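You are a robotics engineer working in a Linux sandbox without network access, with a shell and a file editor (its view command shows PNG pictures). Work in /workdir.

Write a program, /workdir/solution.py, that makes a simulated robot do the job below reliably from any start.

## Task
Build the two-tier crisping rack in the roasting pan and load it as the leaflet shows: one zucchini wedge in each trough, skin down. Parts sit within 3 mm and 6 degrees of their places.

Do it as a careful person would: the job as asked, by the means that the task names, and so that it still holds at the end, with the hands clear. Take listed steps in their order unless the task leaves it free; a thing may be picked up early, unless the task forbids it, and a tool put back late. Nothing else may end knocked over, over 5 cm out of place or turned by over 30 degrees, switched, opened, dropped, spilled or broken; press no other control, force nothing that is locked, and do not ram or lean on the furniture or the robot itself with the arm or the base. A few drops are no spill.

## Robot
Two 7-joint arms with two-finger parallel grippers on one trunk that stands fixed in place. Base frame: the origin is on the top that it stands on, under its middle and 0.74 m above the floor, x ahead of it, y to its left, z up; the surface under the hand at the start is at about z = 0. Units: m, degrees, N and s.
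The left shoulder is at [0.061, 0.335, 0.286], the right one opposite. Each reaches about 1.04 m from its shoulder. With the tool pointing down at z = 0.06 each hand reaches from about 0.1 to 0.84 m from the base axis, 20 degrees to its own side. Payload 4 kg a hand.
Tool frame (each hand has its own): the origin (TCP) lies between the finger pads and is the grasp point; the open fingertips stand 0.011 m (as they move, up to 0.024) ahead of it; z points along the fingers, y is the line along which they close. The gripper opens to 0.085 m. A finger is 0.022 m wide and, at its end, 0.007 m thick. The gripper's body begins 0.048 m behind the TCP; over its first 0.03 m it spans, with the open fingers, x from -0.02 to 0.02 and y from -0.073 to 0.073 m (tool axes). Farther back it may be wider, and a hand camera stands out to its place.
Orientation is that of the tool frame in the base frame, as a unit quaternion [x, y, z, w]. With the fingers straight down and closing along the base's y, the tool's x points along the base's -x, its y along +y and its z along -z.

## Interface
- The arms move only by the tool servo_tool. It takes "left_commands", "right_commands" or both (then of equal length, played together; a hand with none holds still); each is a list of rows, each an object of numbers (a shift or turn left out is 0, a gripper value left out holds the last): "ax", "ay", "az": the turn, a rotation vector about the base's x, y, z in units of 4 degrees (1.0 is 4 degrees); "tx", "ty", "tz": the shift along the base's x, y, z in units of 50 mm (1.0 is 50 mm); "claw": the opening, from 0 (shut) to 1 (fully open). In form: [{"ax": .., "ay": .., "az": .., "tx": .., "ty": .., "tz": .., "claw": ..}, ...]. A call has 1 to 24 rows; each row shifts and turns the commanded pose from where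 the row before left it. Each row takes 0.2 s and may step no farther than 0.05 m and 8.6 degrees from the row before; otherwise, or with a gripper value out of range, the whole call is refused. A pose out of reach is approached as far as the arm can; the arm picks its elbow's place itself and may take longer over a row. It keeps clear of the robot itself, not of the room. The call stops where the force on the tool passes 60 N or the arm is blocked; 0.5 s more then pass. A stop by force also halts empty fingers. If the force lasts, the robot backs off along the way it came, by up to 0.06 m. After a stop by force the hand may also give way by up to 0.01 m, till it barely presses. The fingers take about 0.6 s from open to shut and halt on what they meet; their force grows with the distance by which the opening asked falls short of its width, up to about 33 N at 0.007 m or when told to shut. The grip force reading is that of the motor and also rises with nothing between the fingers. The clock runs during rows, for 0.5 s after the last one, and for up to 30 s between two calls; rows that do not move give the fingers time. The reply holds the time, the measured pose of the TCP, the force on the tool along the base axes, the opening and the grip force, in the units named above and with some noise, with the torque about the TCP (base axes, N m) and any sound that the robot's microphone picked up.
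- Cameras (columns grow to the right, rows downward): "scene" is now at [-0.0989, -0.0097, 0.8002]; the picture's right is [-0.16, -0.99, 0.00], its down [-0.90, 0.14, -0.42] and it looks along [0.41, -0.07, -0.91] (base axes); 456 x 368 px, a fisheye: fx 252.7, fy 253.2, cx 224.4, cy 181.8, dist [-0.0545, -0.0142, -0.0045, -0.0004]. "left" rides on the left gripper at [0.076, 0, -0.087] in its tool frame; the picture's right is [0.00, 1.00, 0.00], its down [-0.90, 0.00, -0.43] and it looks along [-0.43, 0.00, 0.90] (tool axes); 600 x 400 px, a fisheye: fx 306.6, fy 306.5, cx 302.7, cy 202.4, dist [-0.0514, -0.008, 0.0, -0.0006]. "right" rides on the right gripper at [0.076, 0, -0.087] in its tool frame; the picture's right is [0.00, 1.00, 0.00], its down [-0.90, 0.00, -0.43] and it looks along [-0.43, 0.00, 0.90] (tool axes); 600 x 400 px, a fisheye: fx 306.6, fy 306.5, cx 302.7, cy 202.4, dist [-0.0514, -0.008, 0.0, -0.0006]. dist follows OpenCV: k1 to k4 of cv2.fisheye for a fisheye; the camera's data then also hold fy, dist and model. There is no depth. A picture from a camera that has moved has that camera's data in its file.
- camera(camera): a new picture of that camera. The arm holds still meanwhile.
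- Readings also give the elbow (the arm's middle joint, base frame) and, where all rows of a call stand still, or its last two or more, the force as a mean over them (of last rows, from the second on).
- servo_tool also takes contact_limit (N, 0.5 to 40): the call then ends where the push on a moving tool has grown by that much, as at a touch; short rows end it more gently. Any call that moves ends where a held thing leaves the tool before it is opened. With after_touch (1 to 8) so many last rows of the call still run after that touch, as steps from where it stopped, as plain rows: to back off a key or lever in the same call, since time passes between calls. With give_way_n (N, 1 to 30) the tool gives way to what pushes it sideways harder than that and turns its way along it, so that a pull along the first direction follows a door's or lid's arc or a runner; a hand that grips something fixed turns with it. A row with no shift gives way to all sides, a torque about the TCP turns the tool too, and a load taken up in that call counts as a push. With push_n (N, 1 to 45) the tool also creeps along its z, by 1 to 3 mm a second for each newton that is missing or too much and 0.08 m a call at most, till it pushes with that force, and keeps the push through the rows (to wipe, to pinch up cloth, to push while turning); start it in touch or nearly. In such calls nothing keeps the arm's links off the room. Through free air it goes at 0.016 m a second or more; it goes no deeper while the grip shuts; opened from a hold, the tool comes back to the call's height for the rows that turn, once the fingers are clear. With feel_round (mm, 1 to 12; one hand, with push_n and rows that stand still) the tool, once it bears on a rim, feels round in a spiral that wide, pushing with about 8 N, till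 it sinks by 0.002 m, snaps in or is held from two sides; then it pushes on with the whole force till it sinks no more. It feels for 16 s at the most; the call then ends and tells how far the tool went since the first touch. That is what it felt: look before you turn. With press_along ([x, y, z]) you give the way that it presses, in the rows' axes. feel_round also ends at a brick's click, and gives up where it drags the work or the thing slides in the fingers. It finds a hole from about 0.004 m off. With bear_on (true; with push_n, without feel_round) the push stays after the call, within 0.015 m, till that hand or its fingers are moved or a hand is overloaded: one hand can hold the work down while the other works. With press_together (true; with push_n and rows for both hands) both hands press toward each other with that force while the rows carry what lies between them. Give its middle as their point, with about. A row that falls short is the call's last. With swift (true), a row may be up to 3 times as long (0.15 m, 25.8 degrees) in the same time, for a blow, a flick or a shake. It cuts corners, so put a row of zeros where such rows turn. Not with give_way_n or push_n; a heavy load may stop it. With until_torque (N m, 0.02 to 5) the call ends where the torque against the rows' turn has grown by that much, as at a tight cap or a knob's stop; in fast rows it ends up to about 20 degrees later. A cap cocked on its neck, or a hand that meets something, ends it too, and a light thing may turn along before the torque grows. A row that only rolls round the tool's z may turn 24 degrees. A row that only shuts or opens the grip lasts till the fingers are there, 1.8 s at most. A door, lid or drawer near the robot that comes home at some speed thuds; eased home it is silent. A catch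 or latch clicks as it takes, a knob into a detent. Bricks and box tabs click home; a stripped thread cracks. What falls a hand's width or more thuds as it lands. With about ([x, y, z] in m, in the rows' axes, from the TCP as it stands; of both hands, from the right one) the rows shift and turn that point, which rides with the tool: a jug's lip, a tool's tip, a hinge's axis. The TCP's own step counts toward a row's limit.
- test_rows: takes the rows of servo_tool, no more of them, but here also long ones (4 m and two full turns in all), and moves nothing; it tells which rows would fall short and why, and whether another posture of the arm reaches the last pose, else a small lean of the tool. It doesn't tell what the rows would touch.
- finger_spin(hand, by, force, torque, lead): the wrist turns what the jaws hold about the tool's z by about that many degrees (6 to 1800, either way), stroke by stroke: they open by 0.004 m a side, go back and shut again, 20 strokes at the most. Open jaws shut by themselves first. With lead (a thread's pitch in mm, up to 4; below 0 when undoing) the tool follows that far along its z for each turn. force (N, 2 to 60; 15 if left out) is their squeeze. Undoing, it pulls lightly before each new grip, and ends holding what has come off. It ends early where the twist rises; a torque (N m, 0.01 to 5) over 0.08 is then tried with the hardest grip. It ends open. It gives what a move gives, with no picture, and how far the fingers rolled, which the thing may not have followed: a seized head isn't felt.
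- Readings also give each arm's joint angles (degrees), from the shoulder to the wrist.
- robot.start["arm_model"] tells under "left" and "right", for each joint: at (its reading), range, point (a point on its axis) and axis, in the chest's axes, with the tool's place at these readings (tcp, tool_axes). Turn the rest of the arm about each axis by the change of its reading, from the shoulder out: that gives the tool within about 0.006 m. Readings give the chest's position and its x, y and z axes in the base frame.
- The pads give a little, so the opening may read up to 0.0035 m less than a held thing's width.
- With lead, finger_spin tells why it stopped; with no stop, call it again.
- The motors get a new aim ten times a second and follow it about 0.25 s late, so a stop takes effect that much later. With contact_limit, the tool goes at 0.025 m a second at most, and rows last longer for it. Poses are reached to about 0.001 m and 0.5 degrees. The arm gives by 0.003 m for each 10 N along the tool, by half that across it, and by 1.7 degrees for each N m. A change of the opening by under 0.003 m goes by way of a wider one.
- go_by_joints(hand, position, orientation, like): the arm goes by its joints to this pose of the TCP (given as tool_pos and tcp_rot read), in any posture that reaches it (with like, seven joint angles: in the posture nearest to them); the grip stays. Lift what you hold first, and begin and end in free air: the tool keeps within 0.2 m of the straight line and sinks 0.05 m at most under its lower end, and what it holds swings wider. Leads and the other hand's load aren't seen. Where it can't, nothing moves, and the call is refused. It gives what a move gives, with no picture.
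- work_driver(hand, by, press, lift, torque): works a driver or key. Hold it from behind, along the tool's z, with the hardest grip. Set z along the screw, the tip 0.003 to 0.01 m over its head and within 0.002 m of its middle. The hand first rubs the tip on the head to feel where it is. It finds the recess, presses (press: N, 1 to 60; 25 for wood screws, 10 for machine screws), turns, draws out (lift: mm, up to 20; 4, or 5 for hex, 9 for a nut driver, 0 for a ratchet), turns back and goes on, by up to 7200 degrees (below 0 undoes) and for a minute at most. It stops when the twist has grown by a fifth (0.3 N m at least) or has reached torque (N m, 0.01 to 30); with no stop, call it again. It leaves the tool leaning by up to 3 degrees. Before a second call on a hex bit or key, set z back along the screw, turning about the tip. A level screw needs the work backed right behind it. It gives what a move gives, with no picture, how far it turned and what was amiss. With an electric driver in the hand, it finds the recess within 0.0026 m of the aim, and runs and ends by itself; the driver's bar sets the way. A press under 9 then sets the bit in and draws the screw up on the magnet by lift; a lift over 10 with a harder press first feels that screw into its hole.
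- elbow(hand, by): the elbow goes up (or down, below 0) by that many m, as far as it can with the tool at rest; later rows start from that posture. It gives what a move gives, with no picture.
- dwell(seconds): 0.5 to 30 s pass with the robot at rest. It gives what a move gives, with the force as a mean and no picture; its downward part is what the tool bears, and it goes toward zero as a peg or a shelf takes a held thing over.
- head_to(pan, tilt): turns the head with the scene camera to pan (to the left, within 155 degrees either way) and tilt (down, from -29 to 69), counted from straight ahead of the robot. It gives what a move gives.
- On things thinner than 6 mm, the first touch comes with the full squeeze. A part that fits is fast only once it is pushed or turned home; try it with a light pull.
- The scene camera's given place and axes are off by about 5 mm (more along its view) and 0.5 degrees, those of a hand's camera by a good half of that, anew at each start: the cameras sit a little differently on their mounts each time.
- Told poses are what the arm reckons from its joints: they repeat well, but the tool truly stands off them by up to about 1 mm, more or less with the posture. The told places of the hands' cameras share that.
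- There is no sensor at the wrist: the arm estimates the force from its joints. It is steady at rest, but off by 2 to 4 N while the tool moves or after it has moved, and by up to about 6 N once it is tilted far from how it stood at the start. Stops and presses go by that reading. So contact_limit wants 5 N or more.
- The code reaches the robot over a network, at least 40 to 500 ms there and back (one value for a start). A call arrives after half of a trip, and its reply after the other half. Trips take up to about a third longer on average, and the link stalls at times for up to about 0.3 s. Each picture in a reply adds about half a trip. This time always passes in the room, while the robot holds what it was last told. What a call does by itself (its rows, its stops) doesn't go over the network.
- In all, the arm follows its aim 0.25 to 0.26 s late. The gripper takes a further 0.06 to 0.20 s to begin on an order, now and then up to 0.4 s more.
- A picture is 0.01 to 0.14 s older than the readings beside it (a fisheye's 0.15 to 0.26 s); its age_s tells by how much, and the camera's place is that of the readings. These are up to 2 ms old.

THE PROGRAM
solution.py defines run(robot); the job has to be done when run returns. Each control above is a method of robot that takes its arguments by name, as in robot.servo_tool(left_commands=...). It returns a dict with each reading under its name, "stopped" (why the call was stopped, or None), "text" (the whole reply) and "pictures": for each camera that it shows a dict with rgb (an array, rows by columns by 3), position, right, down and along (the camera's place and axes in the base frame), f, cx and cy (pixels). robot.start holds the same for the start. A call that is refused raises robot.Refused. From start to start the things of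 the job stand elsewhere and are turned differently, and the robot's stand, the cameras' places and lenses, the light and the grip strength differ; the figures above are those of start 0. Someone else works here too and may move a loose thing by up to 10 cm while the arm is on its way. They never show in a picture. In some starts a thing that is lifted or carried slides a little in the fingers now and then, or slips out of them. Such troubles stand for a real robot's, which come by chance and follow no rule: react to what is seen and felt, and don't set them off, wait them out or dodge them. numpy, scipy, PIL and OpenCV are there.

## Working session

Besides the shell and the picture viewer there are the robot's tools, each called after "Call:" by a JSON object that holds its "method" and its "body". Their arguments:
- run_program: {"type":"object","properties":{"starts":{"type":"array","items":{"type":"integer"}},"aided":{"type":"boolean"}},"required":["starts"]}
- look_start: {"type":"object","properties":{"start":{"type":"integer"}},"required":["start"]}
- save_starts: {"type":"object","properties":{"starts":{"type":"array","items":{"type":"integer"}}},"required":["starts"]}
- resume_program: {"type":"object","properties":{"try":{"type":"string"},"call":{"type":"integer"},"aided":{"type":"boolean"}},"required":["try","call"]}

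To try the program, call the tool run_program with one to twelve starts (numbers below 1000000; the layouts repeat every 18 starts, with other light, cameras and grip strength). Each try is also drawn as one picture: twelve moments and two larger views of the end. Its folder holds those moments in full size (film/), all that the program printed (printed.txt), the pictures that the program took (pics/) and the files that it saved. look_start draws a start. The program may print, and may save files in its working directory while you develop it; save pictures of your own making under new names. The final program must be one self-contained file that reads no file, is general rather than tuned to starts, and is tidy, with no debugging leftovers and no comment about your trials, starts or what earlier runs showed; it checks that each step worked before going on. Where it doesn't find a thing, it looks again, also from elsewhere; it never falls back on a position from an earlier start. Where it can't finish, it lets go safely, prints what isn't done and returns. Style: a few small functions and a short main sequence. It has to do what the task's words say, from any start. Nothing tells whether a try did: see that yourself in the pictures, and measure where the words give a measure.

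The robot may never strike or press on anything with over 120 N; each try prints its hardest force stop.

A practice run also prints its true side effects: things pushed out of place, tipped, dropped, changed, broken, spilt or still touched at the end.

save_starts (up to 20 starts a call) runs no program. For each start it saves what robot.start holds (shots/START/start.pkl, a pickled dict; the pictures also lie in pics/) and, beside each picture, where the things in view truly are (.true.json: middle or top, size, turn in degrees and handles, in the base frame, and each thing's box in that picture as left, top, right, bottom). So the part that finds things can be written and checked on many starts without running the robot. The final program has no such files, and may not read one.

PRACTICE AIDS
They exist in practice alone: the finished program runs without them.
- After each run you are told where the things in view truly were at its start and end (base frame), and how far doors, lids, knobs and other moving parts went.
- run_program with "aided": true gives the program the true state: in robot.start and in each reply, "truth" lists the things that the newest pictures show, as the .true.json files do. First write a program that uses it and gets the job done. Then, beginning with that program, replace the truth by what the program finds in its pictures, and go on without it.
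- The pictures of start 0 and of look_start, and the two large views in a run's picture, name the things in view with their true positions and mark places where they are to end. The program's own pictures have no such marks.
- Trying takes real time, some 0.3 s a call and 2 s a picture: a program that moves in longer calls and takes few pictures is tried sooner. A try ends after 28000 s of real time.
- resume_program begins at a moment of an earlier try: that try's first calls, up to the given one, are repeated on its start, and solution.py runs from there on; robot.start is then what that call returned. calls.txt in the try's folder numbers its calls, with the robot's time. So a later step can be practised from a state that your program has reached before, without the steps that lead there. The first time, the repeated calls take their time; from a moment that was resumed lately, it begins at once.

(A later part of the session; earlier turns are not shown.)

```bash
cd /workdir && sed -n '/^ *2[0-9][0-9] /p' runs/013_start6/notes.txt | head -60 | cut -c1-150; echo; grep -A14 'SEATED post' runs/013_start6/notes.txt | grep -v PICK | tail -48 | cut -c1-140
```

```text
201   340   lower gap -0.5  xy [-0.4, 0.3] [-1.6, 0.6, 0.2]
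202   341   grip 0.033 -> 0.0333 0.2
206   345   fit tray  1 0.83 OK [-0.3, 1.6, 0.2] [0.1, -0.0, -0.2] err [0.2, -0.3, 0.2] tilt 0/0
206   345   fit wedge  1 0.83 OK [0.1, 2.1, 0.1] [-1.7, -0.1, -0.0] err [1.1, 1.2, 0.4] tilt 2/2
206   345 SEATED wedge on the lower tray misfit 0.69 [0.1, 2.1, 0.1] [-1.7, -0.1, -0.0]
215   356   fit roasting pan  2 0.64 OK [-0.1, 2.9, 0.3] [0.0, 0.0, -0.3] err [-0.2, 1.7, -1.1] tilt 0/0
215   356   fit tray  2 0.80 OK [0.1, -2.6, -0.1] [-0.0, -0.0, 0.4] err [0.1, 0.0, 0.4] tilt 0/0
215   356  insp lower tray misfit 0.55 [-0.6, 0.3, 1.5] [-0.0, -0.1, -0.1]
215   356   fit wedge  2 0.86 OK [-0.4, -0.2, 0.1] [0.9, -0.2, -0.2] err [0.6, 1.1, 0.6] tilt 1/2
215   356  insp wedge on the lower tray misfit 0.65 [-0.3, 1.9, 0.2] [-0.8, -0.3, -0.2]
215   356   fit wedge  2 0.82 OK [0.3, 0.2, 0.1] [1.8, -0.0, 0.3] err [0.3, 0.5, 0.4] tilt 2/0
215   356  insp wedge on the lower tray misfit 0.34 [1.0, -0.1, 0.0] [1.7, -0.1, 0.3]
215   356   fit wedge  2 0.87 OK [-0.4, -0.4, -0.0] [0.5, -0.1, -0.1] err [0.0, -0.1, 0.4] tilt 0/0
215   356  insp wedge on the lower tray misfit 0.25 [-0.7, -0.1, -0.0] [-0.1, -0.1, -0.2]
215   356   fit wedge  2 0.87 OK [0.6, 2.1, 0.1] [-0.8, 0.1, -0.2] err [0.7, 0.0, 0.6] tilt 0/0
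215   356  insp wedge on the lower tray misfit 0.08 [0.1, 0.0, 0.2] [0.2, 0.3, 0.0]
215   356 SHOVE wedge left seated open 0.023 [0.309, -0.157, 0.012] [0.0, 0.0, 0.0] 0
220   362   fit wedge  1 0.85 OK [-0.7, 0.2, -1.1] [-0.1, 2.0, 0.0] err [0.5, 1.3, -0.5] tilt 2/2
221   364   grip 0.023 -> 0.0231 0.0
224   367   fit wedge  2 0.74 OK [0.0, 0.0, -1.0] [0.7, -1.1, 0.0] err [0.2, 1.1, -1.5] tilt 1/2
227   372   lower gap 1.0  xy [0.2, -0.4] [-1.1, 1.9, 4.9]
228   374   grip 0.023 -> 0.0241 0.5
230   376   grip 0.023 -> 0.0241 1.9
234   380   fit wedge  1 0.74 OK [0.7, -0.9, 0.2] [-0.5, 0.6, 0.3] err [1.0, 0.3, -1.3] tilt 1/1
243   390   fit roasting pan  2 0.65 OK [0.2, 0.6, 0.1] [0.0, 0.0, 0.1] err [0.1, 2.3, -1.0] tilt 0/0
243   390   fit tray  2 0.84 OK [-0.1, -0.4, -0.4] [0.1, -0.0, -0.2] err [0.3, 0.2, 0.1] tilt 0/0
243   390  insp lower tray misfit 0.44 [-0.7, -0.1, 1.1] [0.0, -0.1, -0.3]
243   390   fit wedge  2 0.83 OK [-0.5, -0.2, 0.3] [-0.9, -0.2, -0.4] err [0.6, 0.6, -1.3] tilt 2/1
243   390  insp wedge on the lower tray misfit 0.62 [-0.8, 0.9, -1.4] [-1.6, 1.1, -0.3]
243   390   fit wedge  2 0.84 OK [-0.2, 0.1, -0.2] [0.6, -0.1, -0.1] err [0.3, 0.6, 0.0] tilt 2/0
243   390  insp wedge on the lower tray misfit 0.40 [0.8, -0.0, -0.1] [2.4, -0.1, 0.2]
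243   390   fit wedge  2 0.89 OK [-0.3, -0.1, -0.2] [-0.6, -0.0, -0.0] err [-0.2, 0.2, -0.2] tilt 1/0
243   390  insp wedge on the lower tray misfit 0.35 [-1.0, -0.3, -0.2] [-0.7, -0.1, -0.2]
243   390   fit wedge  2 0.87 OK [-0.1, 0.2, -0.2] [0.5, -0.0, 0.1] err [0.9, 0.3, 0.3] tilt 1/0
243   390  insp wedge on the lower tray misfit 0.13 [-0.0, 0.2, 0.1] [0.7, 0.3, 0.2]
243   390 SHOVE wedge left seated open 0.023 [0.308, -0.158, 0.01] [0.0, 0.0, 0.0] 0
248   397   fit wedge  1 0.90 OK [-0.2, 0.3, -0.1] [-0.7, 0.9, 0.6] err [0.6, 1.0, -1.5] tilt 3/1
249   399   grip 0.023 -> 0.0231 0.1
252   401   fit wedge  2 0.72 OK [-0.0, -0.3, 0.1] [0.7, -0.5, -0.2] err [0.5, 0.6, -1.4] tilt 2/1
255   407   lower gap -0.4  xy [0.2, 0.4] [-1.1, 0.8, 3.4]
256   408   grip 0.023 -> 0.0238 0.1
258   410   grip 0.023 -> 0.0238 0.2
262   415   fit wedge  1 0.80 OK [0.2, -0.4, 0.0] [-0.1, -0.1, -0.1] err [0.6, 0.3, -1.3] tilt 2/1
271   425   fit roasting pan  2 0.70 OK [-0.1, -0.6, 0.1] [0.0, 0.0, 0.0] err [-0.0, 1.8, -0.9] tilt 0/0
271   425   fit tray  2 0.83 OK [-0.0, 0.2, 0.1] [0.0, 0.0, 0.1] err [0.2, -0.2, 0.4] tilt 0/0
271   425  insp lower tray misfit 0.49 [-0.7, 0.1, 1.3] [0.1, -0.1, -0.3]
271   425   fit wedge  2 0.86 OK [-0.1, 0.6, 0.4] [-0.6, -0.1, -0.2] err [0.5, 0.6, -0.8] tilt 3/1
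271   425  insp wedge on the lower tray misfit 0.61 [-0.9, 1.2, -1.0] [-2.3, 1.3, -0.2]
271   425   fit wedge  2 0.82 OK [-0.1, 0.0, -0.0] [-0.5, 0.0, 0.0] err [0.1, 0.4, 0.3] tilt 2/0
271   425  insp wedge on the lower tray misfit 0.32 [0.7, -0.0, -0.1] [1.9, -0.1, 0.2]
271   425   fit wedge  2 0.89 OK [0.3, 0.1, 0.1] [-0.2, -0.0, 0.1] err [0.1, -0.0, 0.0] tilt 1/0
271   425  insp wedge on the lower tray misfit 0.23 [-0.7, -0.1, -0.1] [-0.9, -0.1, -0.1]
271   425   fit wedge  2 0.91 OK [0.4, -0.0, -0.1] [-0.5, -0.0, -0.0] err [1.1, 0.0, 0.5] tilt 0/0
271   425  insp wedge on the lower tray misfit 0.13 [0.3, 0.2, -0.0] [0.2, 0.2, 0.1]
271   425 SHOVE wedge left seated open 0.023 [0.308, -0.158, 0.011] [0.0, 0.0, 0.0] 0
276   431   fit wedge  1 0.88 OK [-0.4, 0.6, -0.1] [0.1, -0.1, 0.2] err [0.1, 1.2, -0.9] tilt 2/1
277   433   grip 0.023 -> 0.0228 0.1
280   436   fit wedge  2 0.67 OK [0.4, -0.5, 0.2] [0.1, -0.2, -0.4] err [0.5, 0.7, -0.7] tilt 2/1
283   442   lower gap -0.3  xy [0.3, -0.2] [-1.9, 0.7, 1.9]
284   443   grip 0.023 -> 0.0231 0.7

351   537   grip 0.027 -> 0.0267 0.0
355   542   fit tray  1 0.75 OK [-0.3, 1.7, 0.2] [-0.0, -0.0, 0.4] err [0.5, -0.5, 0.8] tilt 0/0
--
355   542 SEATED post misfit 0.14 [0.3, 0.3, 0.2] [0.3, 0.1, -0.0]
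360   554   fit post  1 0.87 OK [-2.3, 0.7, 0.6] [-0.2, -0.6, -0.0] err [-1.5, -1.3, -2.1] tilt 1/0
360   554   fit post  1 0.86 OK [-3.0, 0.5, -8.4] [0.1, -0.4, 0.0] err [-0.3, 0.1, -1.7] tilt 2/0
361   556   grip 0.028 -> 0.0281 0.1
364   559   fit post  2 0.73 OK [-0.4, -0.4, 0.3] [-0.0, 0.8, 0.0] err [-0.7, -0.3, -1.4] tilt 1/0
367   565   lower gap -1.6  xy [0.1, -0.0] [-0.7, 1.8, 3.1]
368   566   grip 0.000 -> 0.0188 22.4
373   578   fit post held 1 0.80 OK [0.2, -0.1, 0.8] [-0.0, -0.2, 0.0] err [-0.7, 0.3, -0.3] tilt 1/1
373   578   fit tray  1 0.90 OK [-0.3, 0.8, -1.1] [-0.1, 0.0, 0.1] err [0.2, 0.3, -0.3] tilt 0/0
376   582   fit post held 1 0.88 OK [0.2, 0.2, -0.0] [0.1, -0.1, 0.0] err [0.4, 0.8, -1.1] tilt 1/1
376   582   fit tray  2 0.87 OK [-0.2, -0.1, -0.4] [-0.0, 0.1, -0.1] err [0.1, 0.2, -0.7] tilt 0/0
379   587   lower gap 0.3 touch xy [-0.1, -0.3] [-1.9, 1.5, 2.8]
380   588   grip 0.027 -> 0.0267 0.0
384   593   fit tray  1 0.74 OK [0.2, -0.3, 0.4] [0.1, -0.1, 0.1] err [0.2, -0.1, -0.4] tilt 0/0
--
384   593 SEATED post misfit 0.13 [0.2, 0.0, -0.1] [-0.2, 0.8, -0.0]
390   607   fit post  1 0.73 OK [0.5, 1.9, 0.4] [-0.6, 1.2, -0.0] err [-1.0, 0.7, -1.7] tilt 1/0
391   609   grip 0.028 -> 0.0284 0.0
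394   612   fit post  2 0.78 OK [0.8, 0.2, 0.4] [0.6, -0.2, -0.0] err [-0.3, 0.9, -1.3] tilt 1/0
397   618   lower gap -1.5  xy [0.2, -0.3] [0.6, 0.4, -0.2]
398   620   grip 0.000 -> 0.0188 23.2
400   628 elbow off 0.08 right servo_tool [0.279, -0.3639, 0.643]
403   632   fit post held 1 0.85 OK [1.5, 0.2, 1.2] [0.1, -0.3, 0.0] err [-0.7, 0.5, -0.5] tilt 1/0
403   632   fit tray  1 0.75 OK [0.4, -0.3, 1.2] [-0.1, 0.0, 0.3] err [0.6, -0.3, 0.8] tilt 0/0
404   634 elbow off 0.12 right servo_tool [0.3299, -0.11, 0.5221]
406   635   fit post held 1 0.78 OK [-0.3, -0.1, -0.1] [0.1, -0.2, 0.0] err [0.3, 0.5, -0.2] tilt 0/0
406   635   fit tray  2 0.59 OK [0.5, -0.2, -0.7] [-0.1, 0.0, 0.1] err [1.1, -0.5, 0.1] tilt 0/0
409   641   lower gap -0.3  xy [0.1, 0.2] [-1.1, 1.8, 4.1]
410   642   grip 0.027 -> 0.0267 0.0
--
414   647 SEATED post misfit 0.10 [0.1, -0.1, -0.0] [0.0, -0.6, 0.0]
423   659   fit roasting pan  2 0.79 OK [0.1, -3.4, -0.0] [0.0, 0.0, 0.1] err [0.4, -1.4, -0.8] tilt 0/0
423   659   fit tray  2 0.66 OK [-1.3, 2.1, -0.1] [-0.0, -0.0, -0.2] err [0.2, -0.9, 0.4] tilt 0/0
423   659  insp lower tray misfit 1.57 [-1.2, 4.4, 1.1] [-0.1, -0.1, 0.3]
423   659   fit wedge  2 0.88 OK [0.1, -0.1, 0.1] [-0.6, -0.0, 0.2] err [0.8, -0.1, 0.0] tilt 3/0
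423   659  insp wedge on the lower tray misfit 0.44 [-0.4, 0.2, -0.4] [-2.6, -0.3, 0.0]
423   659   fit wedge  2 0.82 OK [-0.2, 0.2, -0.4] [-0.7, -0.1, 0.1] err [0.5, -0.1, -0.1] tilt 2/0
423   659  insp wedge on the lower tray misfit 0.28 [0.6, 0.2, -0.5] [1.6, -0.2, 0.3]
423   659   fit wedge  2 0.93 OK [0.0, -0.2, -0.1] [-0.8, -0.1, 0.2] err [1.1, -1.0, 0.2] tilt 2/0
423   659  insp wedge on the lower tray misfit 0.25 [-0.5, -0.4, -0.3] [-1.5, -0.2, 0.0]
423   659   fit wedge  2 0.88 OK [0.2, 0.7, -0.5] [1.8, -0.0, 0.2] err [0.2, -0.5, -0.3] tilt 2/0
423   659  insp wedge on the lower tray misfit 0.41 [0.4, 1.0, -0.7] [2.1, 0.1, 0.2]
423   659   fit post  2 0.88 OK [0.2, -0.0, 0.0] [0.1, -0.7, -0.0] err [1.0, 0.0, 0.5] tilt 1/0
423   659  insp post misfit 0.43 [1.3, 0.1, 0.1] [0.6, -1.2, 0.0]
423   659   fit post  2 0.81 OK [-0.4, 0.1, -0.3] [0.4, 0.2, 0.0] err [-0.6, -1.1, -0.1] tilt 1/0
```

```bash
cd /workdir && wc -l src/*.py && cat mk.sh && cat src/a_geom.py src/b_view.py src/c_models.py
```

```text
  182 src/a_geom.py
  123 src/b_view.py
  137 src/c_models.py
   66 src/d_find.py
   94 src/e_scene.py
  113 src/f_arm.py
  188 src/g_plan.py
  163 src/h_cell.py
  244 src/i_job.py
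 1310 total
#!/bin/bash
cd /workdir; cat src/[a-z]_*.py > solution.py; [ "$1" = final ] || cat dbg_tail.py $1 >> solution.py; python3 -c "import ast;ast.parse(open('solution.py').read())" && wc -l solution.py
"""Builds the two-tier crisping rack in the roasting pan and loads it with zucchini wedges."""
from collections import namedtuple
from copy import copy
from functools import lru_cache, partial
from itertools import islice, product

import cv2
import numpy as np
from scipy.spatial.distance import cdist
from scipy.spatial.transform import Rotation

# ---------------------------------------------------------------- poses (4 x 4, m, degrees)

X, Y, Z = np.eye(3)
SIGNS = (-1, 1)


def turn(vector):
    return cv2.Rodrigues(np.asarray(vector, float))[0]


def rot(axis, degrees):
    return turn(axis * np.radians(degrees))


def pose(R=np.eye(3), p=(0, 0, 0)):
    T = np.eye(4)
    T[:3, :3], T[:3, 3] = R, p
    return T


def shift(x=0, y=0, z=0):
    return pose(p=(x, y, z))


def upright(p, yaw):
    return pose(rot(Z, yaw), p)


def apply(T, points):
    return np.asarray(points, float) @ T[:3, :3].T + T[:3, 3]


def inv(T):
    return np.linalg.inv(T)


def yaw_of(T):
    return np.degrees(np.arctan2(T[1, 0], T[0, 0]))


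def tilt_of(T):
    """The angle between a frame's z axis and the vertical line."""
    return np.degrees(np.arccos(min(abs(T[2, 2]), 1)))


def rotation_between(A, B):
    return np.degrees(Rotation.from_matrix(B[:3, :3] @ A[:3, :3].T).as_rotvec())


def angle_between(A, B):
    return np.degrees(np.arccos(np.clip(((A[:3, :3] * B[:3, :3]).sum() - 1) / 2, -1, 1)))


def between(A, B, share):
    return pose(turn(np.radians(rotation_between(A, B)) * share) @ A[:3, :3], A[:3, 3] + (B - A)[:3, 3] * share)


def at_height(T, z):
    return shift(z=z - T[2, 3]) @ T


def apart(A, B):
    return np.linalg.norm(A[:2, 3] - B[:2, 3])


def unit(v):
    return v / (np.linalg.norm(v, axis=-1, keepdims=True) + 1e-12)


def chain(a, b, radius, count):
    """Balls (x, y, z, radius) in a row from a to b."""
    return np.c_[np.linspace(a, b, count), np.full(count, radius)]


def moved(T, balls):
    return np.c_[apply(T, balls[:, :3]), balls[:, 3]]


def lowest(balls):
    return (balls[:, 2] - balls[:, 3]).min()


def clearance(balls, others, rise=0.0):
    """The least gap between two sets of balls while the first is raised by up to rise."""
    others = others[((others[:, :2] > balls[:, :2].min(0) - 0.12) & (others[:, :2] < balls[:, :2].max(0) + 0.12)).all(1)]
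    above = np.maximum(abs(balls[:, 2, None] + rise / 2 - others[:, 2]) - rise / 2, 0)
    gaps = np.sqrt(cdist(balls[:, :2], others[:, :2], "sqeuclidean") + above ** 2) - balls[:, 3, None] - others[:, 3]
    return gaps.min(initial=0.1)


# ---------------------------------------------------------------- the robot's body

SIDE = {"left": 1, "right": -1}
UPPER_ARM, FOREARM, WRIST_TO_TCP = 0.4208, 0.3143, 0.3095
FULL_OPENING = 0.085
HAND_CAMERA = np.array([0.076, 0, -0.087])
MAST = np.r_[chain((0, 0, 0), (0, 0, 0.11), 0.047, 6), chain((0, 0, 0.14), (-0.1, 0, 0.8), 0.04, 20)]


def shoulder(hand):
    return np.array([0.06, 0.33 * SIDE[hand], 0.286])


def arm_base(hand):
    return chain(shoulder(hand) * [1, 1, 0], shoulder(hand), 0.05, 12)


def solve_arm(hand, tool):
    """Swing, lift, bend and three wrist angles of the elbow-up posture."""
    d = tool[:3, 3] - WRIST_TO_TCP * tool[:3, 2] - shoulder(hand)
    bend = np.arccos(np.clip((d @ d - UPPER_ARM ** 2 - FOREARM ** 2) / (2 * UPPER_ARM * FOREARM), -1, 1))
    lift = np.arctan2(np.hypot(*d[:2]), d[2]) - np.arctan2(FOREARM * np.sin(bend), UPPER_ARM + FOREARM * np.cos(bend))
    swing = np.arctan2(d[1], d[0])
    M = (turn(Z * swing) @ turn(Y * (lift + bend))).T @ tool[:3, :3] * [-1, -1, 1]
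    wrist = np.arctan2(M[1, 2], M[0, 2]), np.arccos(np.clip(M[2, 2], -1, 1)), np.arctan2(M[2, 1], -M[2, 0])
    return np.degrees([swing, lift, bend, *wrist])


def arm_at(hand, q):
    """The tool's pose and balls along both links for these angles."""
    upper = rot(Z, q[0]) @ rot(Y, q[1])
    fore = upper @ rot(Y, q[2])
    R = fore @ rot(Z, q[3]) @ rot(Y, q[4]) @ rot(Z, q[5] + 180)
    elbow = shoulder(hand) + UPPER_ARM * upper[:, 2]
    wrist = elbow + FOREARM * fore[:, 2]
    links = np.r_[chain(shoulder(hand), elbow, 0.058, 9)[1:], chain(elbow, wrist, 0.05, 8)]
    return pose(R, wrist + WRIST_TO_TCP * R[:, 2]), links


def joint_margin(q):
    return np.minimum(q - (-120, -45, 14, -110, 12, -162), (120, 105, 143, 110, 112, 162) - q).min()


def overhead(hand, T, z):
    """The pose raised to this height and drawn toward the shoulder as far as the arm's reach needs."""
    T = at_height(T, z)
    d = apply(T, -WRIST_TO_TCP * Z) - shoulder(hand)
    return shift(*unit(d[:2]) * min(np.sqrt(0.725 ** 2 - d[2] ** 2) - np.hypot(*d[:2]), 0)) @ T


def pointing_down(p, yaw, lean=0):
    """A tool pose; at yaw 0 the camera is on the far side, and a lean above 0 lowers it."""
    return pose(rot(Z, yaw) @ rot(Y, lean) @ np.diag([1.0, -1, -1]), p)


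def fingertip(opening):
    """How far the fingertips stand ahead of the TCP."""
    return np.sqrt(0.0575 ** 2 - (opening / 2 - 0.0057) ** 2) - 0.033


@lru_cache
def finger_balls(opening):
    y, z = opening / 2, fingertip(opening)
    return np.vstack([chain((-0.0075, s * (y + 0.0035), z - 0.0035), (0.0075, s * (y + 0.0035), z - 0.0035), 0.0035, 4)
                      for s in SIGNS] +
                     [chain((x, s * (y + 0.0065), z - 0.0125), (x, s * (y + 0.0065), z - 0.035), 0.0068, 4)
                      for s in SIGNS for x in (-0.0055, 0.0055)])


@lru_cache
def hand_balls(opening):
    """The linkage, the gripper's body, the camera and the wrist, in the tool frame."""
    y, z = opening / 2, fingertip(opening)
    balls = [chain((0, 0, -0.085), (0, 0, -0.28), 0.044, 8), chain((-0.04, 0, -0.085), (-0.04, 0, -0.11), 0.02, 2),
             chain((0.04, 0, -0.112), (0.08, 0, -0.098), 0.02, 3), chain((0.055, -0.035, -0.16), (0.055, 0.035, -0.16), 0.022, 4)]
    for s, x in product(SIGNS, (-0.009, 0.009)):
        balls += [chain((x, s * (y + 0.025), z - 0.051), (x, s * 0.062, z - 0.095), 0.008, 6),
                  chain((x * 1.3, s * (y + 0.008), z - 0.044), (x * 1.3, s * 0.0132, -0.077), 0.008, 6)]
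    return np.vstack(balls)


# ---------------------------------------------------------------- pictures and model fitting

def camera_pose(picture):
    axes = np.array([picture[k] for k in ("right", "down", "along")]).T
    return pose(Rotation.from_matrix(axes).as_matrix(), picture["position"])


class View:
    """One fisheye picture with its camera's pose, its colour channels and a mask of the usable pixels."""

    def __init__(self, picture, camera, gain=1.0):
        self.camera = camera
        self.focal, self.centre = np.array([picture["f"], picture["fy"]]), np.array([picture["cx"], picture["cy"]])
        self.lens = np.r_[np.array(picture["dist"])[::-1], 1]
        self.colour = cv2.GaussianBlur(np.float32(picture["rgb"] * gain), (0, 0), 0.7)
        r, g, b = cv2.split(self.colour)
        self.grey = (r + g + b) / 3
        self.green = 2 * g - r - b
        self.red = 100 * (r - g) / (r + g + 10)
        self.blue = 100 * (b - r) / (b + r + 10)
        self.tint = np.minimum(abs(self.blue), 25)
        height, width = g.shape
        self.clear = np.zeros(g.shape, np.float32)
        cv2.circle(self.clear, (width // 2, height // 2), int(0.49 * width), 1, -1)
        self.clear[:3] = self.clear[-3:] = 0

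    def hide(self, balls):
        local = apply(inv(self.camera), balls[:, :3])
        distance = np.linalg.norm(local, axis=1)
        ahead = (local[:, 2] > 0.2 * distance) & (distance > 2 * balls[:, 3])
        for (u, v), radius in zip(self.project(balls[ahead, :3]), self.focal[0] * (balls[:, 3] / distance)[ahead]):
            cv2.circle(self.clear, (int(u), int(v)), int(radius) + 5, 0, -1)

    def without(self, things):
        """The same view with these things masked."""
        view = copy(self)
        view.clear = self.clear.copy()
        for thing in things:
            balls = thing.balls()
            outline = self.project(balls[:, None, :3] + balls[:, None, 3:] * np.r_[np.eye(3), -np.eye(3)])
            cv2.fillConvexPoly(view.clear, cv2.convexHull(np.int32(outline.reshape(-1, 2))), 0)
        return view

    def project(self, points):
        local = (points - self.camera[:3, 3]) @ self.camera[:3, :3]
        off = np.hypot(local[..., 0], local[..., 1]) + 1e-12
        angle = np.minimum(np.arctan2(off, local[..., 2]), 1.4)
        return local[..., :2] * (angle * np.polyval(self.lens, angle ** 2) / off)[..., None] * self.focal + self.centre


def sample(image, uv):
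    return cv2.remap(image, uv.astype(np.float32), None, cv2.INTER_LINEAR)


def line(a, b, outward, count):
    """Edge points as rows of place, tangent and outward direction."""
    a, b = np.array(a, float), np.array(b, float)
    places = a + np.outer((np.arange(count) + 0.5) / count, b - a)
    return np.c_[places, np.tile(np.r_[unit(b - a), outward], (count, 1))]


def ring(centre, radius, count, start=0, end=360):
    a = np.radians(start + (end - start) * (np.arange(count) + 0.5) / count)
    outward = np.c_[np.cos(a), np.sin(a), 0 * a]
    return np.c_[centre + radius * outward, np.cross(Z, outward), outward]


def find_edges(view, model, T, reach):
    """Looks across each model edge, reach pixels either way, for the picture's edge."""
    edges = model.edges(apply(inv(T), view.camera[:3, 3]))
    uv = view.project(apply(T, edges[:, :3]))
    seen = sample(view.clear, uv[None])[0] > 0.99
    if seen.sum() < 4:
        return None
    edges, uv = edges[seen], uv[seen]
    along, outward = (view.project(apply(T, edges[:, :3] + 1e-4 * edges[:, k:k + 3])) - uv for k in (3, 6))
    along = unit(along)
    normal = along[:, ::-1] * [1, -1]
    normal *= np.where((normal * outward).sum(1) < 0, -1, 1)[:, None]
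    steps = np.arange(-reach - 1, reach + 1.1, 0.5)
    grid = uv[:, None] + steps[:, None] * normal[:, None]
    profile = sum(sample(getattr(view, model.channel), grid + k * along[:, None]) for k in (-1.2, 0, 1.2)) / 3
    slope = profile[:, 2:] - profile[:, :-2]
    strength = np.linalg.norm(slope, axis=2) if slope.ndim == 3 else model.sign * slope
    before, here, after = strength[:, :-2], strength[:, 1:-1], strength[:, 2:]
    merit = np.sqrt(np.maximum(here, 0)) * (here >= before) * (here > after) * np.exp(-0.5 * (steps[2:-2] / reach) ** 2)
    best = np.arange(len(uv)), merit.argmax(1)
    offset = steps[2:-2][best[1]] + 0.25 * (before - after)[best] / np.minimum((before - 2 * here + after)[best], -1e-6)
    weight = np.clip(here[best] / model.contrast - 0.5, 0, 1) * (merit[best] > 0)
    return edges[:, :3], normal, np.where(weight > 0, offset, 0), weight


def nudge(step):
    return pose(turn(step[3:]), step[:3])


def fit(views, model, T, freedom, reaches=(12, 8, 5, 3, 2, 2)):
    """Refines a pose by the edges in these views; returns it with the share of edges that agree.

    freedom: how far the first guess may be off, along (m) and about (degrees) the model's own axes."""
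    scale = np.r_[freedom[:3], np.radians(freedom[3:])]
    total, share = np.zeros(6), 0.0
    for reach in reaches:
        rows = []
        for view in views:
            found = find_edges(view, model, T, reach)
            if found is not None:
                points, normal, offset, weight = found
                across = [(view.project(apply(T @ nudge(step), points)) * normal).sum(1) for step in 1e-5 * np.eye(7, 6)]
                rows.append(np.c_[(np.array(across[:6]) - across[6]).T * scale / 1e-5, offset, weight])
        if sum(map(len, rows)) < 12:
            return T, 0.0
        J, offset, weight = np.split(np.vstack(rows), (6, 7), axis=1)
        step = np.zeros((6, 1))
        for width in (1, 0.5, 0.3, 0.25):
            w = 0.5 * weight / (1 + ((offset - J @ step) / (width * reach)) ** 2) ** 2
            step = np.linalg.solve(J.T @ (w * J) + np.eye(6), J.T @ (w * offset) - total[:, None])
        total += step[:, 0]
        T = T @ nudge(step[:, 0] * scale)
        share = float(np.mean(weight * (abs(offset - J @ step) < 1)))
    return T, share


# ---------------------------------------------------------------- the things, each in its own frame

Model = namedtuple("Model", "edges channel sign contrast blur name freedom balls", defaults=[0.001, None, None, None])

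PAN_FLOOR = 0.004
TRAY_HEIGHT = 0.016
HANDLE_TOP = 0.048
SOCKETS = [(x, y) for x in (-0.048, 0.048) for y in (-0.12, 0.12)]
TROUGHS = (-0.036, 0.036, -0.087, 0.087)
TROUGH_FLOOR, TROUGH_DEPTH = 0.0075, 0.0055
POST_BODY, POST_LENGTH, POST_RADIUS = 0.046, 0.074, 0.0095
WEDGE_LENGTH, WEDGE_RADIUS, WEDGE_HALF_ANGLE = 0.0995, 0.029, 32.2
LEAFLET_TOP = np.array([0.125, 0, 0.265])


def pad_edges(eye):
    """The outline of the open finger pads, in the tool's axes and counted from the hand camera."""
    edges = []
    for s in SIGNS:
        edges += [line((-0.0109, s * 0.0427, -0.018), (-0.0109, s * 0.0427, 0.007), -s * Y, 16),
                  line((-0.007, s * 0.0427, 0.0112), (0.007, s * 0.0427, 0.0112), -s * Y, 10),
                  line((0.0087, s * 0.0437, 0.0112), (0.0087, s * 0.0482, 0.0112), Z, 6),
                  line((0.0109, s * 0.0492, 0.003), (0.0109, s * 0.0492, 0.007), s * Y, 4)]
    return np.vstack(edges) - np.r_[HAND_CAMERA, np.zeros(6)]


def pan_edges(eye):
    """The rim's outline where it hides the wall; the origin is under the pan's middle, y runs along it."""
    edges = []
    for s in SIGNS:
        edges += [line((s * 0.0755, -0.13, 0.023), (s * 0.0755, 0.13, 0.023), s * X, 30),
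                  line((-0.036, s * 0.158, 0.023), (0.036, s * 0.158, 0.023), s * Y, 10)]
        edges += [line((k * 0.046, s * 0.144, 0.023), (k * 0.064, s * 0.144, 0.023), s * Y, 4) for k in SIGNS]
    edges = np.vstack(edges)
    return edges[((eye - edges[:, :3]) * edges[:, 6:]).sum(1) < 0.15 * eye[2]]


def tray_edges(eye):
    """The bright tops of sockets and rails; the origin is under the tray's middle, y runs along it."""
    edges = [ring((x, y, TRAY_HEIGHT), radius, 16) for x, y in SOCKETS for radius in (-0.008, 0.011)]
    for s, (x, outward) in product(SIGNS, ((0.057, -X), (0.063, X))):
        edges.append(line((s * x, -0.105, TRAY_HEIGHT), (s * x, 0.105, TRAY_HEIGHT), s * outward, 16))
    return np.vstack(edges)


def handle_edges(eye):
    """The outline of a tray's red handle, in the tray's frame."""
    edges = []
    for s in SIGNS:
        z = HANDLE_TOP if s * eye[1] < 0.006 else 0.014
        edges.append(line((-0.02, s * 0.006, z), (0.02, s * 0.006, z), s * Y, 12))
        x, z = (0.026, 0.0445) if s * eye[0] < 0.04 else (0.031, 0.014)
        edges.append(line((s * x, -0.005, z), (s * x, 0.005, z), s * X, 6))
    return np.vstack(edges)


def post_edges(eye):
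    """What shows of a post's outline and shoulders; the origin is its middle, z runs along it."""
    facing, bearing = np.sign(eye[2]) or 1, np.degrees(np.arctan2(eye[1], eye[0]))
    shoulder, tip = facing * Z * POST_BODY / 2, facing * Z * POST_LENGTH / 2
    edges = [ring(shoulder, POST_RADIUS, 24), ring(tip, 0.0035, 8), ring(-shoulder, POST_RADIUS, 6, bearing - 70, bearing + 70)]
    for s, (radius, start, end, count) in product(SIGNS, ((POST_RADIUS, -0.02, 0.02, 12), (0.0055, 0.025, 0.033, 3),
                                                           (0.0055, -0.033, -0.025, 3))):
        if np.hypot(*eye[:2]) > 0.2 * abs(eye[2]):
            side = rot(Z, bearing + s * np.degrees(np.arccos(radius / np.hypot(*eye[:2])))) @ X
            edges.append(line(radius * side + start * Z, radius * side + end * Z, side, count))
    edges = np.vstack(edges)
    rays = edges[:, None, :3] + unit(eye - edges[:, :3])[:, None] * np.arange(0.001, 0.07, 0.002)[:, None]
    radius = np.select([abs(rays[..., 2]) < POST_BODY / 2, abs(rays[..., 2]) < POST_LENGTH / 2], [POST_RADIUS, 0.0055])
    return edges[(np.hypot(rays[..., 0], rays[..., 1]) > radius - 0.0003).all(1)]


def shine_edges(eye):
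    """The grey stripe that a lying post mirrors upward."""
    return np.vstack([line((0, s * 0.007, -0.023), (0, s * 0.007, 0.023), s * Y, 14) for s in SIGNS] +
                     [line((0, s * 0.004, k * 0.025), (0, s * 0.003, k * 0.036), s * Y, 4) for s in SIGNS for k in SIGNS] +
                     [line((0, -0.003, k * 0.037), (0, 0.003, k * 0.037), k * Z, 3) for k in SIGNS])


def wedge_edges(eye, half_angle=WEDGE_HALF_ANGLE):
    """A wedge's outline; the origin is under its middle when the skin is down, x runs along it."""
    a = np.radians(np.linspace(-half_angle, half_angle, 5))
    corners = np.r_[WEDGE_RADIUS * np.c_[0 * a, np.sin(a), 1 - np.cos(a)], [WEDGE_RADIUS * Z]]
    following, half = np.roll(corners, -1, axis=0), X * WEDGE_LENGTH / 2
    normals = unit(np.cross(following - corners, X))
    facing = ((eye - corners) * normals).sum(1) > 0
    edges = []
    for k, (corner, after) in enumerate(zip(corners, following)):
        if facing[k] != facing[k - 1]:
            edges.append(line(corner - half, corner + half, unit(normals[k] + normals[k - 1]), 24))
        for s in SIGNS:
            if facing[k] != (s * eye[0] > half[0]):
                edges.append(line(corner + s * half, after + s * half, unit(normals[k] + s * X), 2 if k < 4 else 6))
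    return np.vstack(edges)


def platter_edges(eye):
    """The outline of the platter that the wedges are served on; its ribs run along y."""
    return np.vstack([line((s * 0.128, -0.1, 0.014), (s * 0.128, 0.1, 0.014), s * X, 30) for s in SIGNS] +
                     [line((-0.112, s * 0.116, 0.014), (0.112, s * 0.116, 0.014), s * Y, 30) for s in SIGNS])


def leaflet_edges(eye):
    """The foot of the standing leaflet; the origin is its middle, and the leaflet leans toward x."""
    return np.vstack([line(-0.205 * Y, 0.205 * Y, -unit(LEAFLET_TOP), 40)] +
                     [line(s * 0.21 * Y, s * 0.21 * Y + LEAFLET_TOP / 3, s * Y, 10) for s in SIGNS])


def frame_balls(x, y, top, radius):
    """Balls round a rectangle's edge, inside these half sizes."""
    corners = np.array([(1, 1), (-1, 1), (-1, -1), (1, -1), (1, 1)]) * (x - radius, y - radius)
    return np.vstack([chain((*a, top - radius), (*b, top - radius), radius, int(np.hypot(*(b - a)) / radius / 1.4))
                      for a, b in zip(corners, corners[1:])])


PADS = Model(pad_edges, "grey", 1, 3)
HANDLE = Model(handle_edges, "red", -1, 3, 0.0015)
CAP = Model(lambda eye: ring(Z * POST_BODY / 2, POST_RADIUS, 24), "tint", 1, 2, 0.0015)
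SHINE = Model(shine_edges, "tint", 1, 2, 0.0015)
PAN = Model(pan_edges, "blue", 1, 2, 0.003, "roasting pan", (0.004, 0.004, 0.0005, 0.05, 0.05, 2),
            np.vstack([frame_balls(0.0755, 0.144, 0.024, 0.004)] +
                      [chain((-0.036, s * 0.152, 0.018), (0.036, s * 0.152, 0.018), 0.006, 9) for s in SIGNS]))
TRAY = Model(tray_edges, "grey", -1, 3, 0.001, "tray", (0.003, 0.003, 0.002, 0.5, 0.5, 2),
             np.r_[frame_balls(0.064, 0.131, TRAY_HEIGHT, 0.004), chain((-0.023, 0, 0.042), (0.023, 0, 0.042), 0.006, 7)])
POST = Model(post_edges, "colour", 0, 3, 0.001, "post", (0.003, 0.003, 0.002, 2, 2, 0.01),
             np.r_[chain(-0.016 * Z, 0.016 * Z, POST_RADIUS, 5), chain(-0.0315 * Z, 0.0315 * Z, 0.0055, 2)])
WEDGE = Model(wedge_edges, "green", -1, 5, 0.0025, "wedge", (0.005, 0.004, 0.005, 6, 8, 5),
              np.vstack([chain((-0.04, 0, 0.01), (0.04, 0, 0.01), 0.01, 9)] +
                        [chain((-0.047, y, z), (0.047, y, z), 0.003, 16) for y, z in ((-0.012, 0.005), (0.012, 0.005), (0, 0.025))]))
SHADED_WEDGE = WEDGE._replace(edges=partial(wedge_edges, half_angle=31.3))  # between the fingers it looks narrower
PLATTER = Model(platter_edges, "tint", 1, 2, 0.003, "platter", (0.004, 0.004, 0.0005, 0.05, 0.05, 2),
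                np.vstack([frame_balls(0.128, 0.116, 0.015, 0.003)] +
                          [chain((x, -0.11, 0.011), (x, 0.11, 0.011), 0.002, 56) for x in (-0.09, -0.03, 0.03, 0.09)]))
LEAFLET = Model(leaflet_edges, "tint", 1, 2, 0.003, "leaflet", (0.005, 0.02, 0.0005, 0.05, 0.05, 2),
                np.vstack([chain((0.012, y, 0), LEAFLET_TOP + (0.012, y, -0.006), 0.012, 18) for y in np.linspace(-0.2, 0.2, 22)]))
```

```bash
cd /workdir && cat src/d_find.py src/e_scene.py
```

```text
# ---------------------------------------------------------------- finding things

MAT_COLOUR = np.array([115, 145, 165])


def calibrate(pictures, mount):
    """A hand camera's true mount, from its own finger pads, and its colour gain, from the mat."""
    views = [View(picture, mount) for picture in pictures]
    colours, blue = (np.concatenate([getattr(v, k)[(v.clear > 0) & (v.grey > 50)] for v in views]) for k in ("colour", "blue"))
    gain = MAT_COLOUR / np.median(colours[blue > np.percentile(blue, 92) - 5], axis=0)
    view = View({**pictures[0], "rgb": np.max([picture["rgb"] for picture in pictures], axis=0)}, mount, gain)
    grey, view.grey = view.grey, np.minimum(view.grey, 90)
    pads, _ = fit([view], PADS, pose(p=HAND_CAMERA), [0.004] * 3 + [0.3] * 3, (20, 14, 10, 6, 4))
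    view.grey = grey
    pads, share = fit([view], PADS, pads, [0.004] * 3 + [0.2] * 3, (3, 2, 2))
    return pose(p=HAND_CAMERA) @ inv(pads) @ mount, gain, share


def plane(area, z, cell):
    """A grid of points at one height over an area (lowest and highest x, y)."""
    xs, ys = (np.arange(low, high, cell) for low, high in np.transpose(area))
    return np.stack(np.broadcast_arrays(xs[:, None], ys[None], float(z)), -1)


def direction(x, y, sign):
    """An edge's direction as a complex number; without a sign, opposite directions count alike."""
    return (x + 1j * y) ** (1 if sign else 2)


def edge_map(views, model, points, cell):
    """The edge directions that the views agree on at these points."""
    total, count = np.zeros(points.shape[:2], np.complex64), np.full(points.shape[:2], 0.5, np.float32)
    for view in views:
        uv, ray = view.project(points), view.camera[:3, 3] - points
        weight = np.clip(4 * ray[..., 2] / np.linalg.norm(ray, axis=2) - 2.2, 0, 1) * (sample(view.clear, uv) > 0.99)
        image = cv2.GaussianBlur(sample(getattr(view, model.channel), uv), (0, 0), model.blur / cell)
        slope = direction(*np.gradient(np.atleast_3d(image), axis=(0, 1)), model.sign).sum(2)
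        total, count = total + weight * slope / (abs(slope) + direction(model.contrast, 0, model.sign).real), count + weight
    return (model.sign or 1) * total / count


def search(views, model, area, poses, count):
    """The best few matches for the model's outline from above, anywhere in the area, in one of these poses."""
    cell, maps, scores = 1.5 * model.blur, {}, []
    for T in poses:
        edges = model.edges(apply(inv(T), (0, 0, 10)))
        places, outward = apply(T, edges[:, :3]), unit(edges[:, 6:] @ T[:2, :3].T)
        z = round(np.median(places[:, 2]), 3)
        points = plane(area, z, cell)
        if z not in maps:
            maps[z] = edge_map(views, model, points, cell)
        cells = np.int32(np.round(places[:, :2] / cell))
        middle = abs(cells).max()
        kernel = np.zeros((2 * middle + 1,) * 2, complex)
        np.add.at(kernel, tuple((cells + middle).T), direction(*outward.T, model.sign) / len(cells))
        scores.append(sum(cv2.filter2D(np.float32(part(maps[z])), -1, part(kernel).copy(), borderType=cv2.BORDER_CONSTANT)
                          for part in (np.real, np.imag)))
    best, which = np.max(scores, axis=0), np.argmax(scores, axis=0)
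    found = []
    for _ in range(count):
        i, j = np.unravel_index(best.argmax(), best.shape)
        found.append((shift(*points[i, j, :2]) @ poses[which[i, j]], float(best[i, j])))
        cv2.circle(best, (int(j), int(i)), int(0.018 / cell), -1, -1)
    return found


class Thing:
    """A thing on the mat; with a base (another thing or an arm) it moves along with that."""

    def __init__(self, model, T, share=0.0):
        self.model, self.local, self.share, self.base = model, T, share, None

    @property
    def pose(self):
        return self.base.pose @ self.local if self.base else self.local

    def put(self, T, base):
        self.base, self.local = base, inv(base.pose) @ T if base else T

    def balls(self):
        return moved(self.pose, self.model.balls)

    def overlaps(self, others):
        return any(clearance(self.balls(), other.balls()) < -0.005 for other in others)


def refine(views, model, T, freedom):
    """Fits to all views and closely to the last; where that agrees poorly, also from poses round T."""
    def attempt(start):
        return fit(views[-1:], model, fit(views, model, start, freedom)[0], (0.0005,) * 3 + (0.1,) * 3, (2, 2))

    best = attempt(T)
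    if best[1] < 0.7:
        loose = np.diag(np.r_[freedom[:3], np.radians(freedom[3:])])[np.array(freedom) > [0.001] * 3 + [1] * 3]
        other = max((attempt(T @ nudge(k * axis)) for axis in loose for k in (-2, 2, -4.5, 4.5)), key=lambda found: found[1])
        if other[1] > best[1] + 0.15:
            return other
    return best


def find(views, model, area, poses, count, marker=None):
    """Likely things of one model; a marker is a part of it that is easier to search for."""
    found = []
    for T, _ in search(views, marker or model, area, poses, count):
        near = sorted(views, key=lambda view: apart(view.camera, T))[:7]
        if marker is HANDLE:
            T, _ = fit(near, HANDLE, T, (0.003, 0.003, 0.004, 0.05, 0.05, 3), (5, 3, 2))
        for reaches in ((9, 6, 4), (5, 3, 2, 2)):
            T, share = fit(near, model, T, model.freedom, reaches)
        found.append(Thing(model, T, share))
    return found


def resting(heights, step, span=180, tipped=np.eye(4)):
    return [upright(Z * z, yaw) @ tipped for z in heights for yaw in range(-span // 2, span // 2, step)]


def find_parts(views, model, area):
    """Likely trays, posts or wedges, in every way that they can lie."""
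    if model is TRAY:
        return [tray for z in (0.008, 0.035, 0.066) for tray in find(views, TRAY, area, resting([z], 5), 6, HANDLE)]
    if model is POST:
        return (find(views, POST, area, [shift(z=0.037), shift(z=0.049)], 20, CAP) +
                find(views, POST, area, resting((0.0095, 0.022, 0.042), 8, tipped=pose(rot(Y, 90))), 20, SHINE))
    on_side = pose(rot(X, 90 + WEDGE_HALF_ANGLE)) @ shift(z=-WEDGE_RADIUS)
    return (find(views, WEDGE, area, resting((0.002, 0.016, 0.076), 10), 22) +
            find(views, WEDGE, area, resting((0.002, 0.016, 0.076), 10, 360, shift(y=-0.0145) @ on_side), 16))


def patches(views, area, channel, least):
    """Grid points where most views from above show this much of a colour, each with its distance from the patch's edge."""
    points = plane(area, 0.005, 0.004)
    votes = np.zeros(points.shape[:2])
    for view in views:
        uv = view.project(points)
        usable = (sample(view.clear, uv) > 0.99) & (unit(view.camera[:3, 3] - points)[..., 2] > 0.75)
        votes += usable * np.where(sample(getattr(view, channel), uv) > least, 1, -2)
    mask = np.pad(cv2.morphologyEx(np.uint8(votes > 0), cv2.MORPH_OPEN, np.ones((6, 6), np.uint8)), 1)
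    points[..., 2] = 0.004 * cv2.distanceTransform(mask, cv2.DIST_L2, 3)[1:-1, 1:-1]
    return points[::2, ::2][points[::2, ::2, 2] > 0]


def find_cloth(views, area):
    """Balls over heaps of cloth and other reddish clutter, taken to rise from their edges."""
    x, y, inside = patches(views, area, "red", 16).T
    return np.c_[x, y, np.minimum(1.1 * inside - 0.008, 0.105), np.full(len(x), 0.005)]


def find_mat(picture):
    """The y of the mat's right and left edge, from the head camera's picture of the strip round the robot."""
    view = View(picture, camera_pose(picture))
    points = plane([(-0.06, -1.2), (0.06, 1.2)], 0, 0.004)
    uv = view.project(points)
    blue = sample(cv2.GaussianBlur(view.blue, (0, 0), 1), uv)
    seen = (sample(view.clear, uv) > 0.99) & (sample(view.colour, uv)[..., 2] > 40)
    mat = cv2.morphologyEx(np.uint8(seen & (blue > np.percentile(blue[seen], 80) - 7)), cv2.MORPH_OPEN, np.ones((7, 7)))
    ys = points[0, mat.any(0), 1]
    return ys.min(), ys.max()
```

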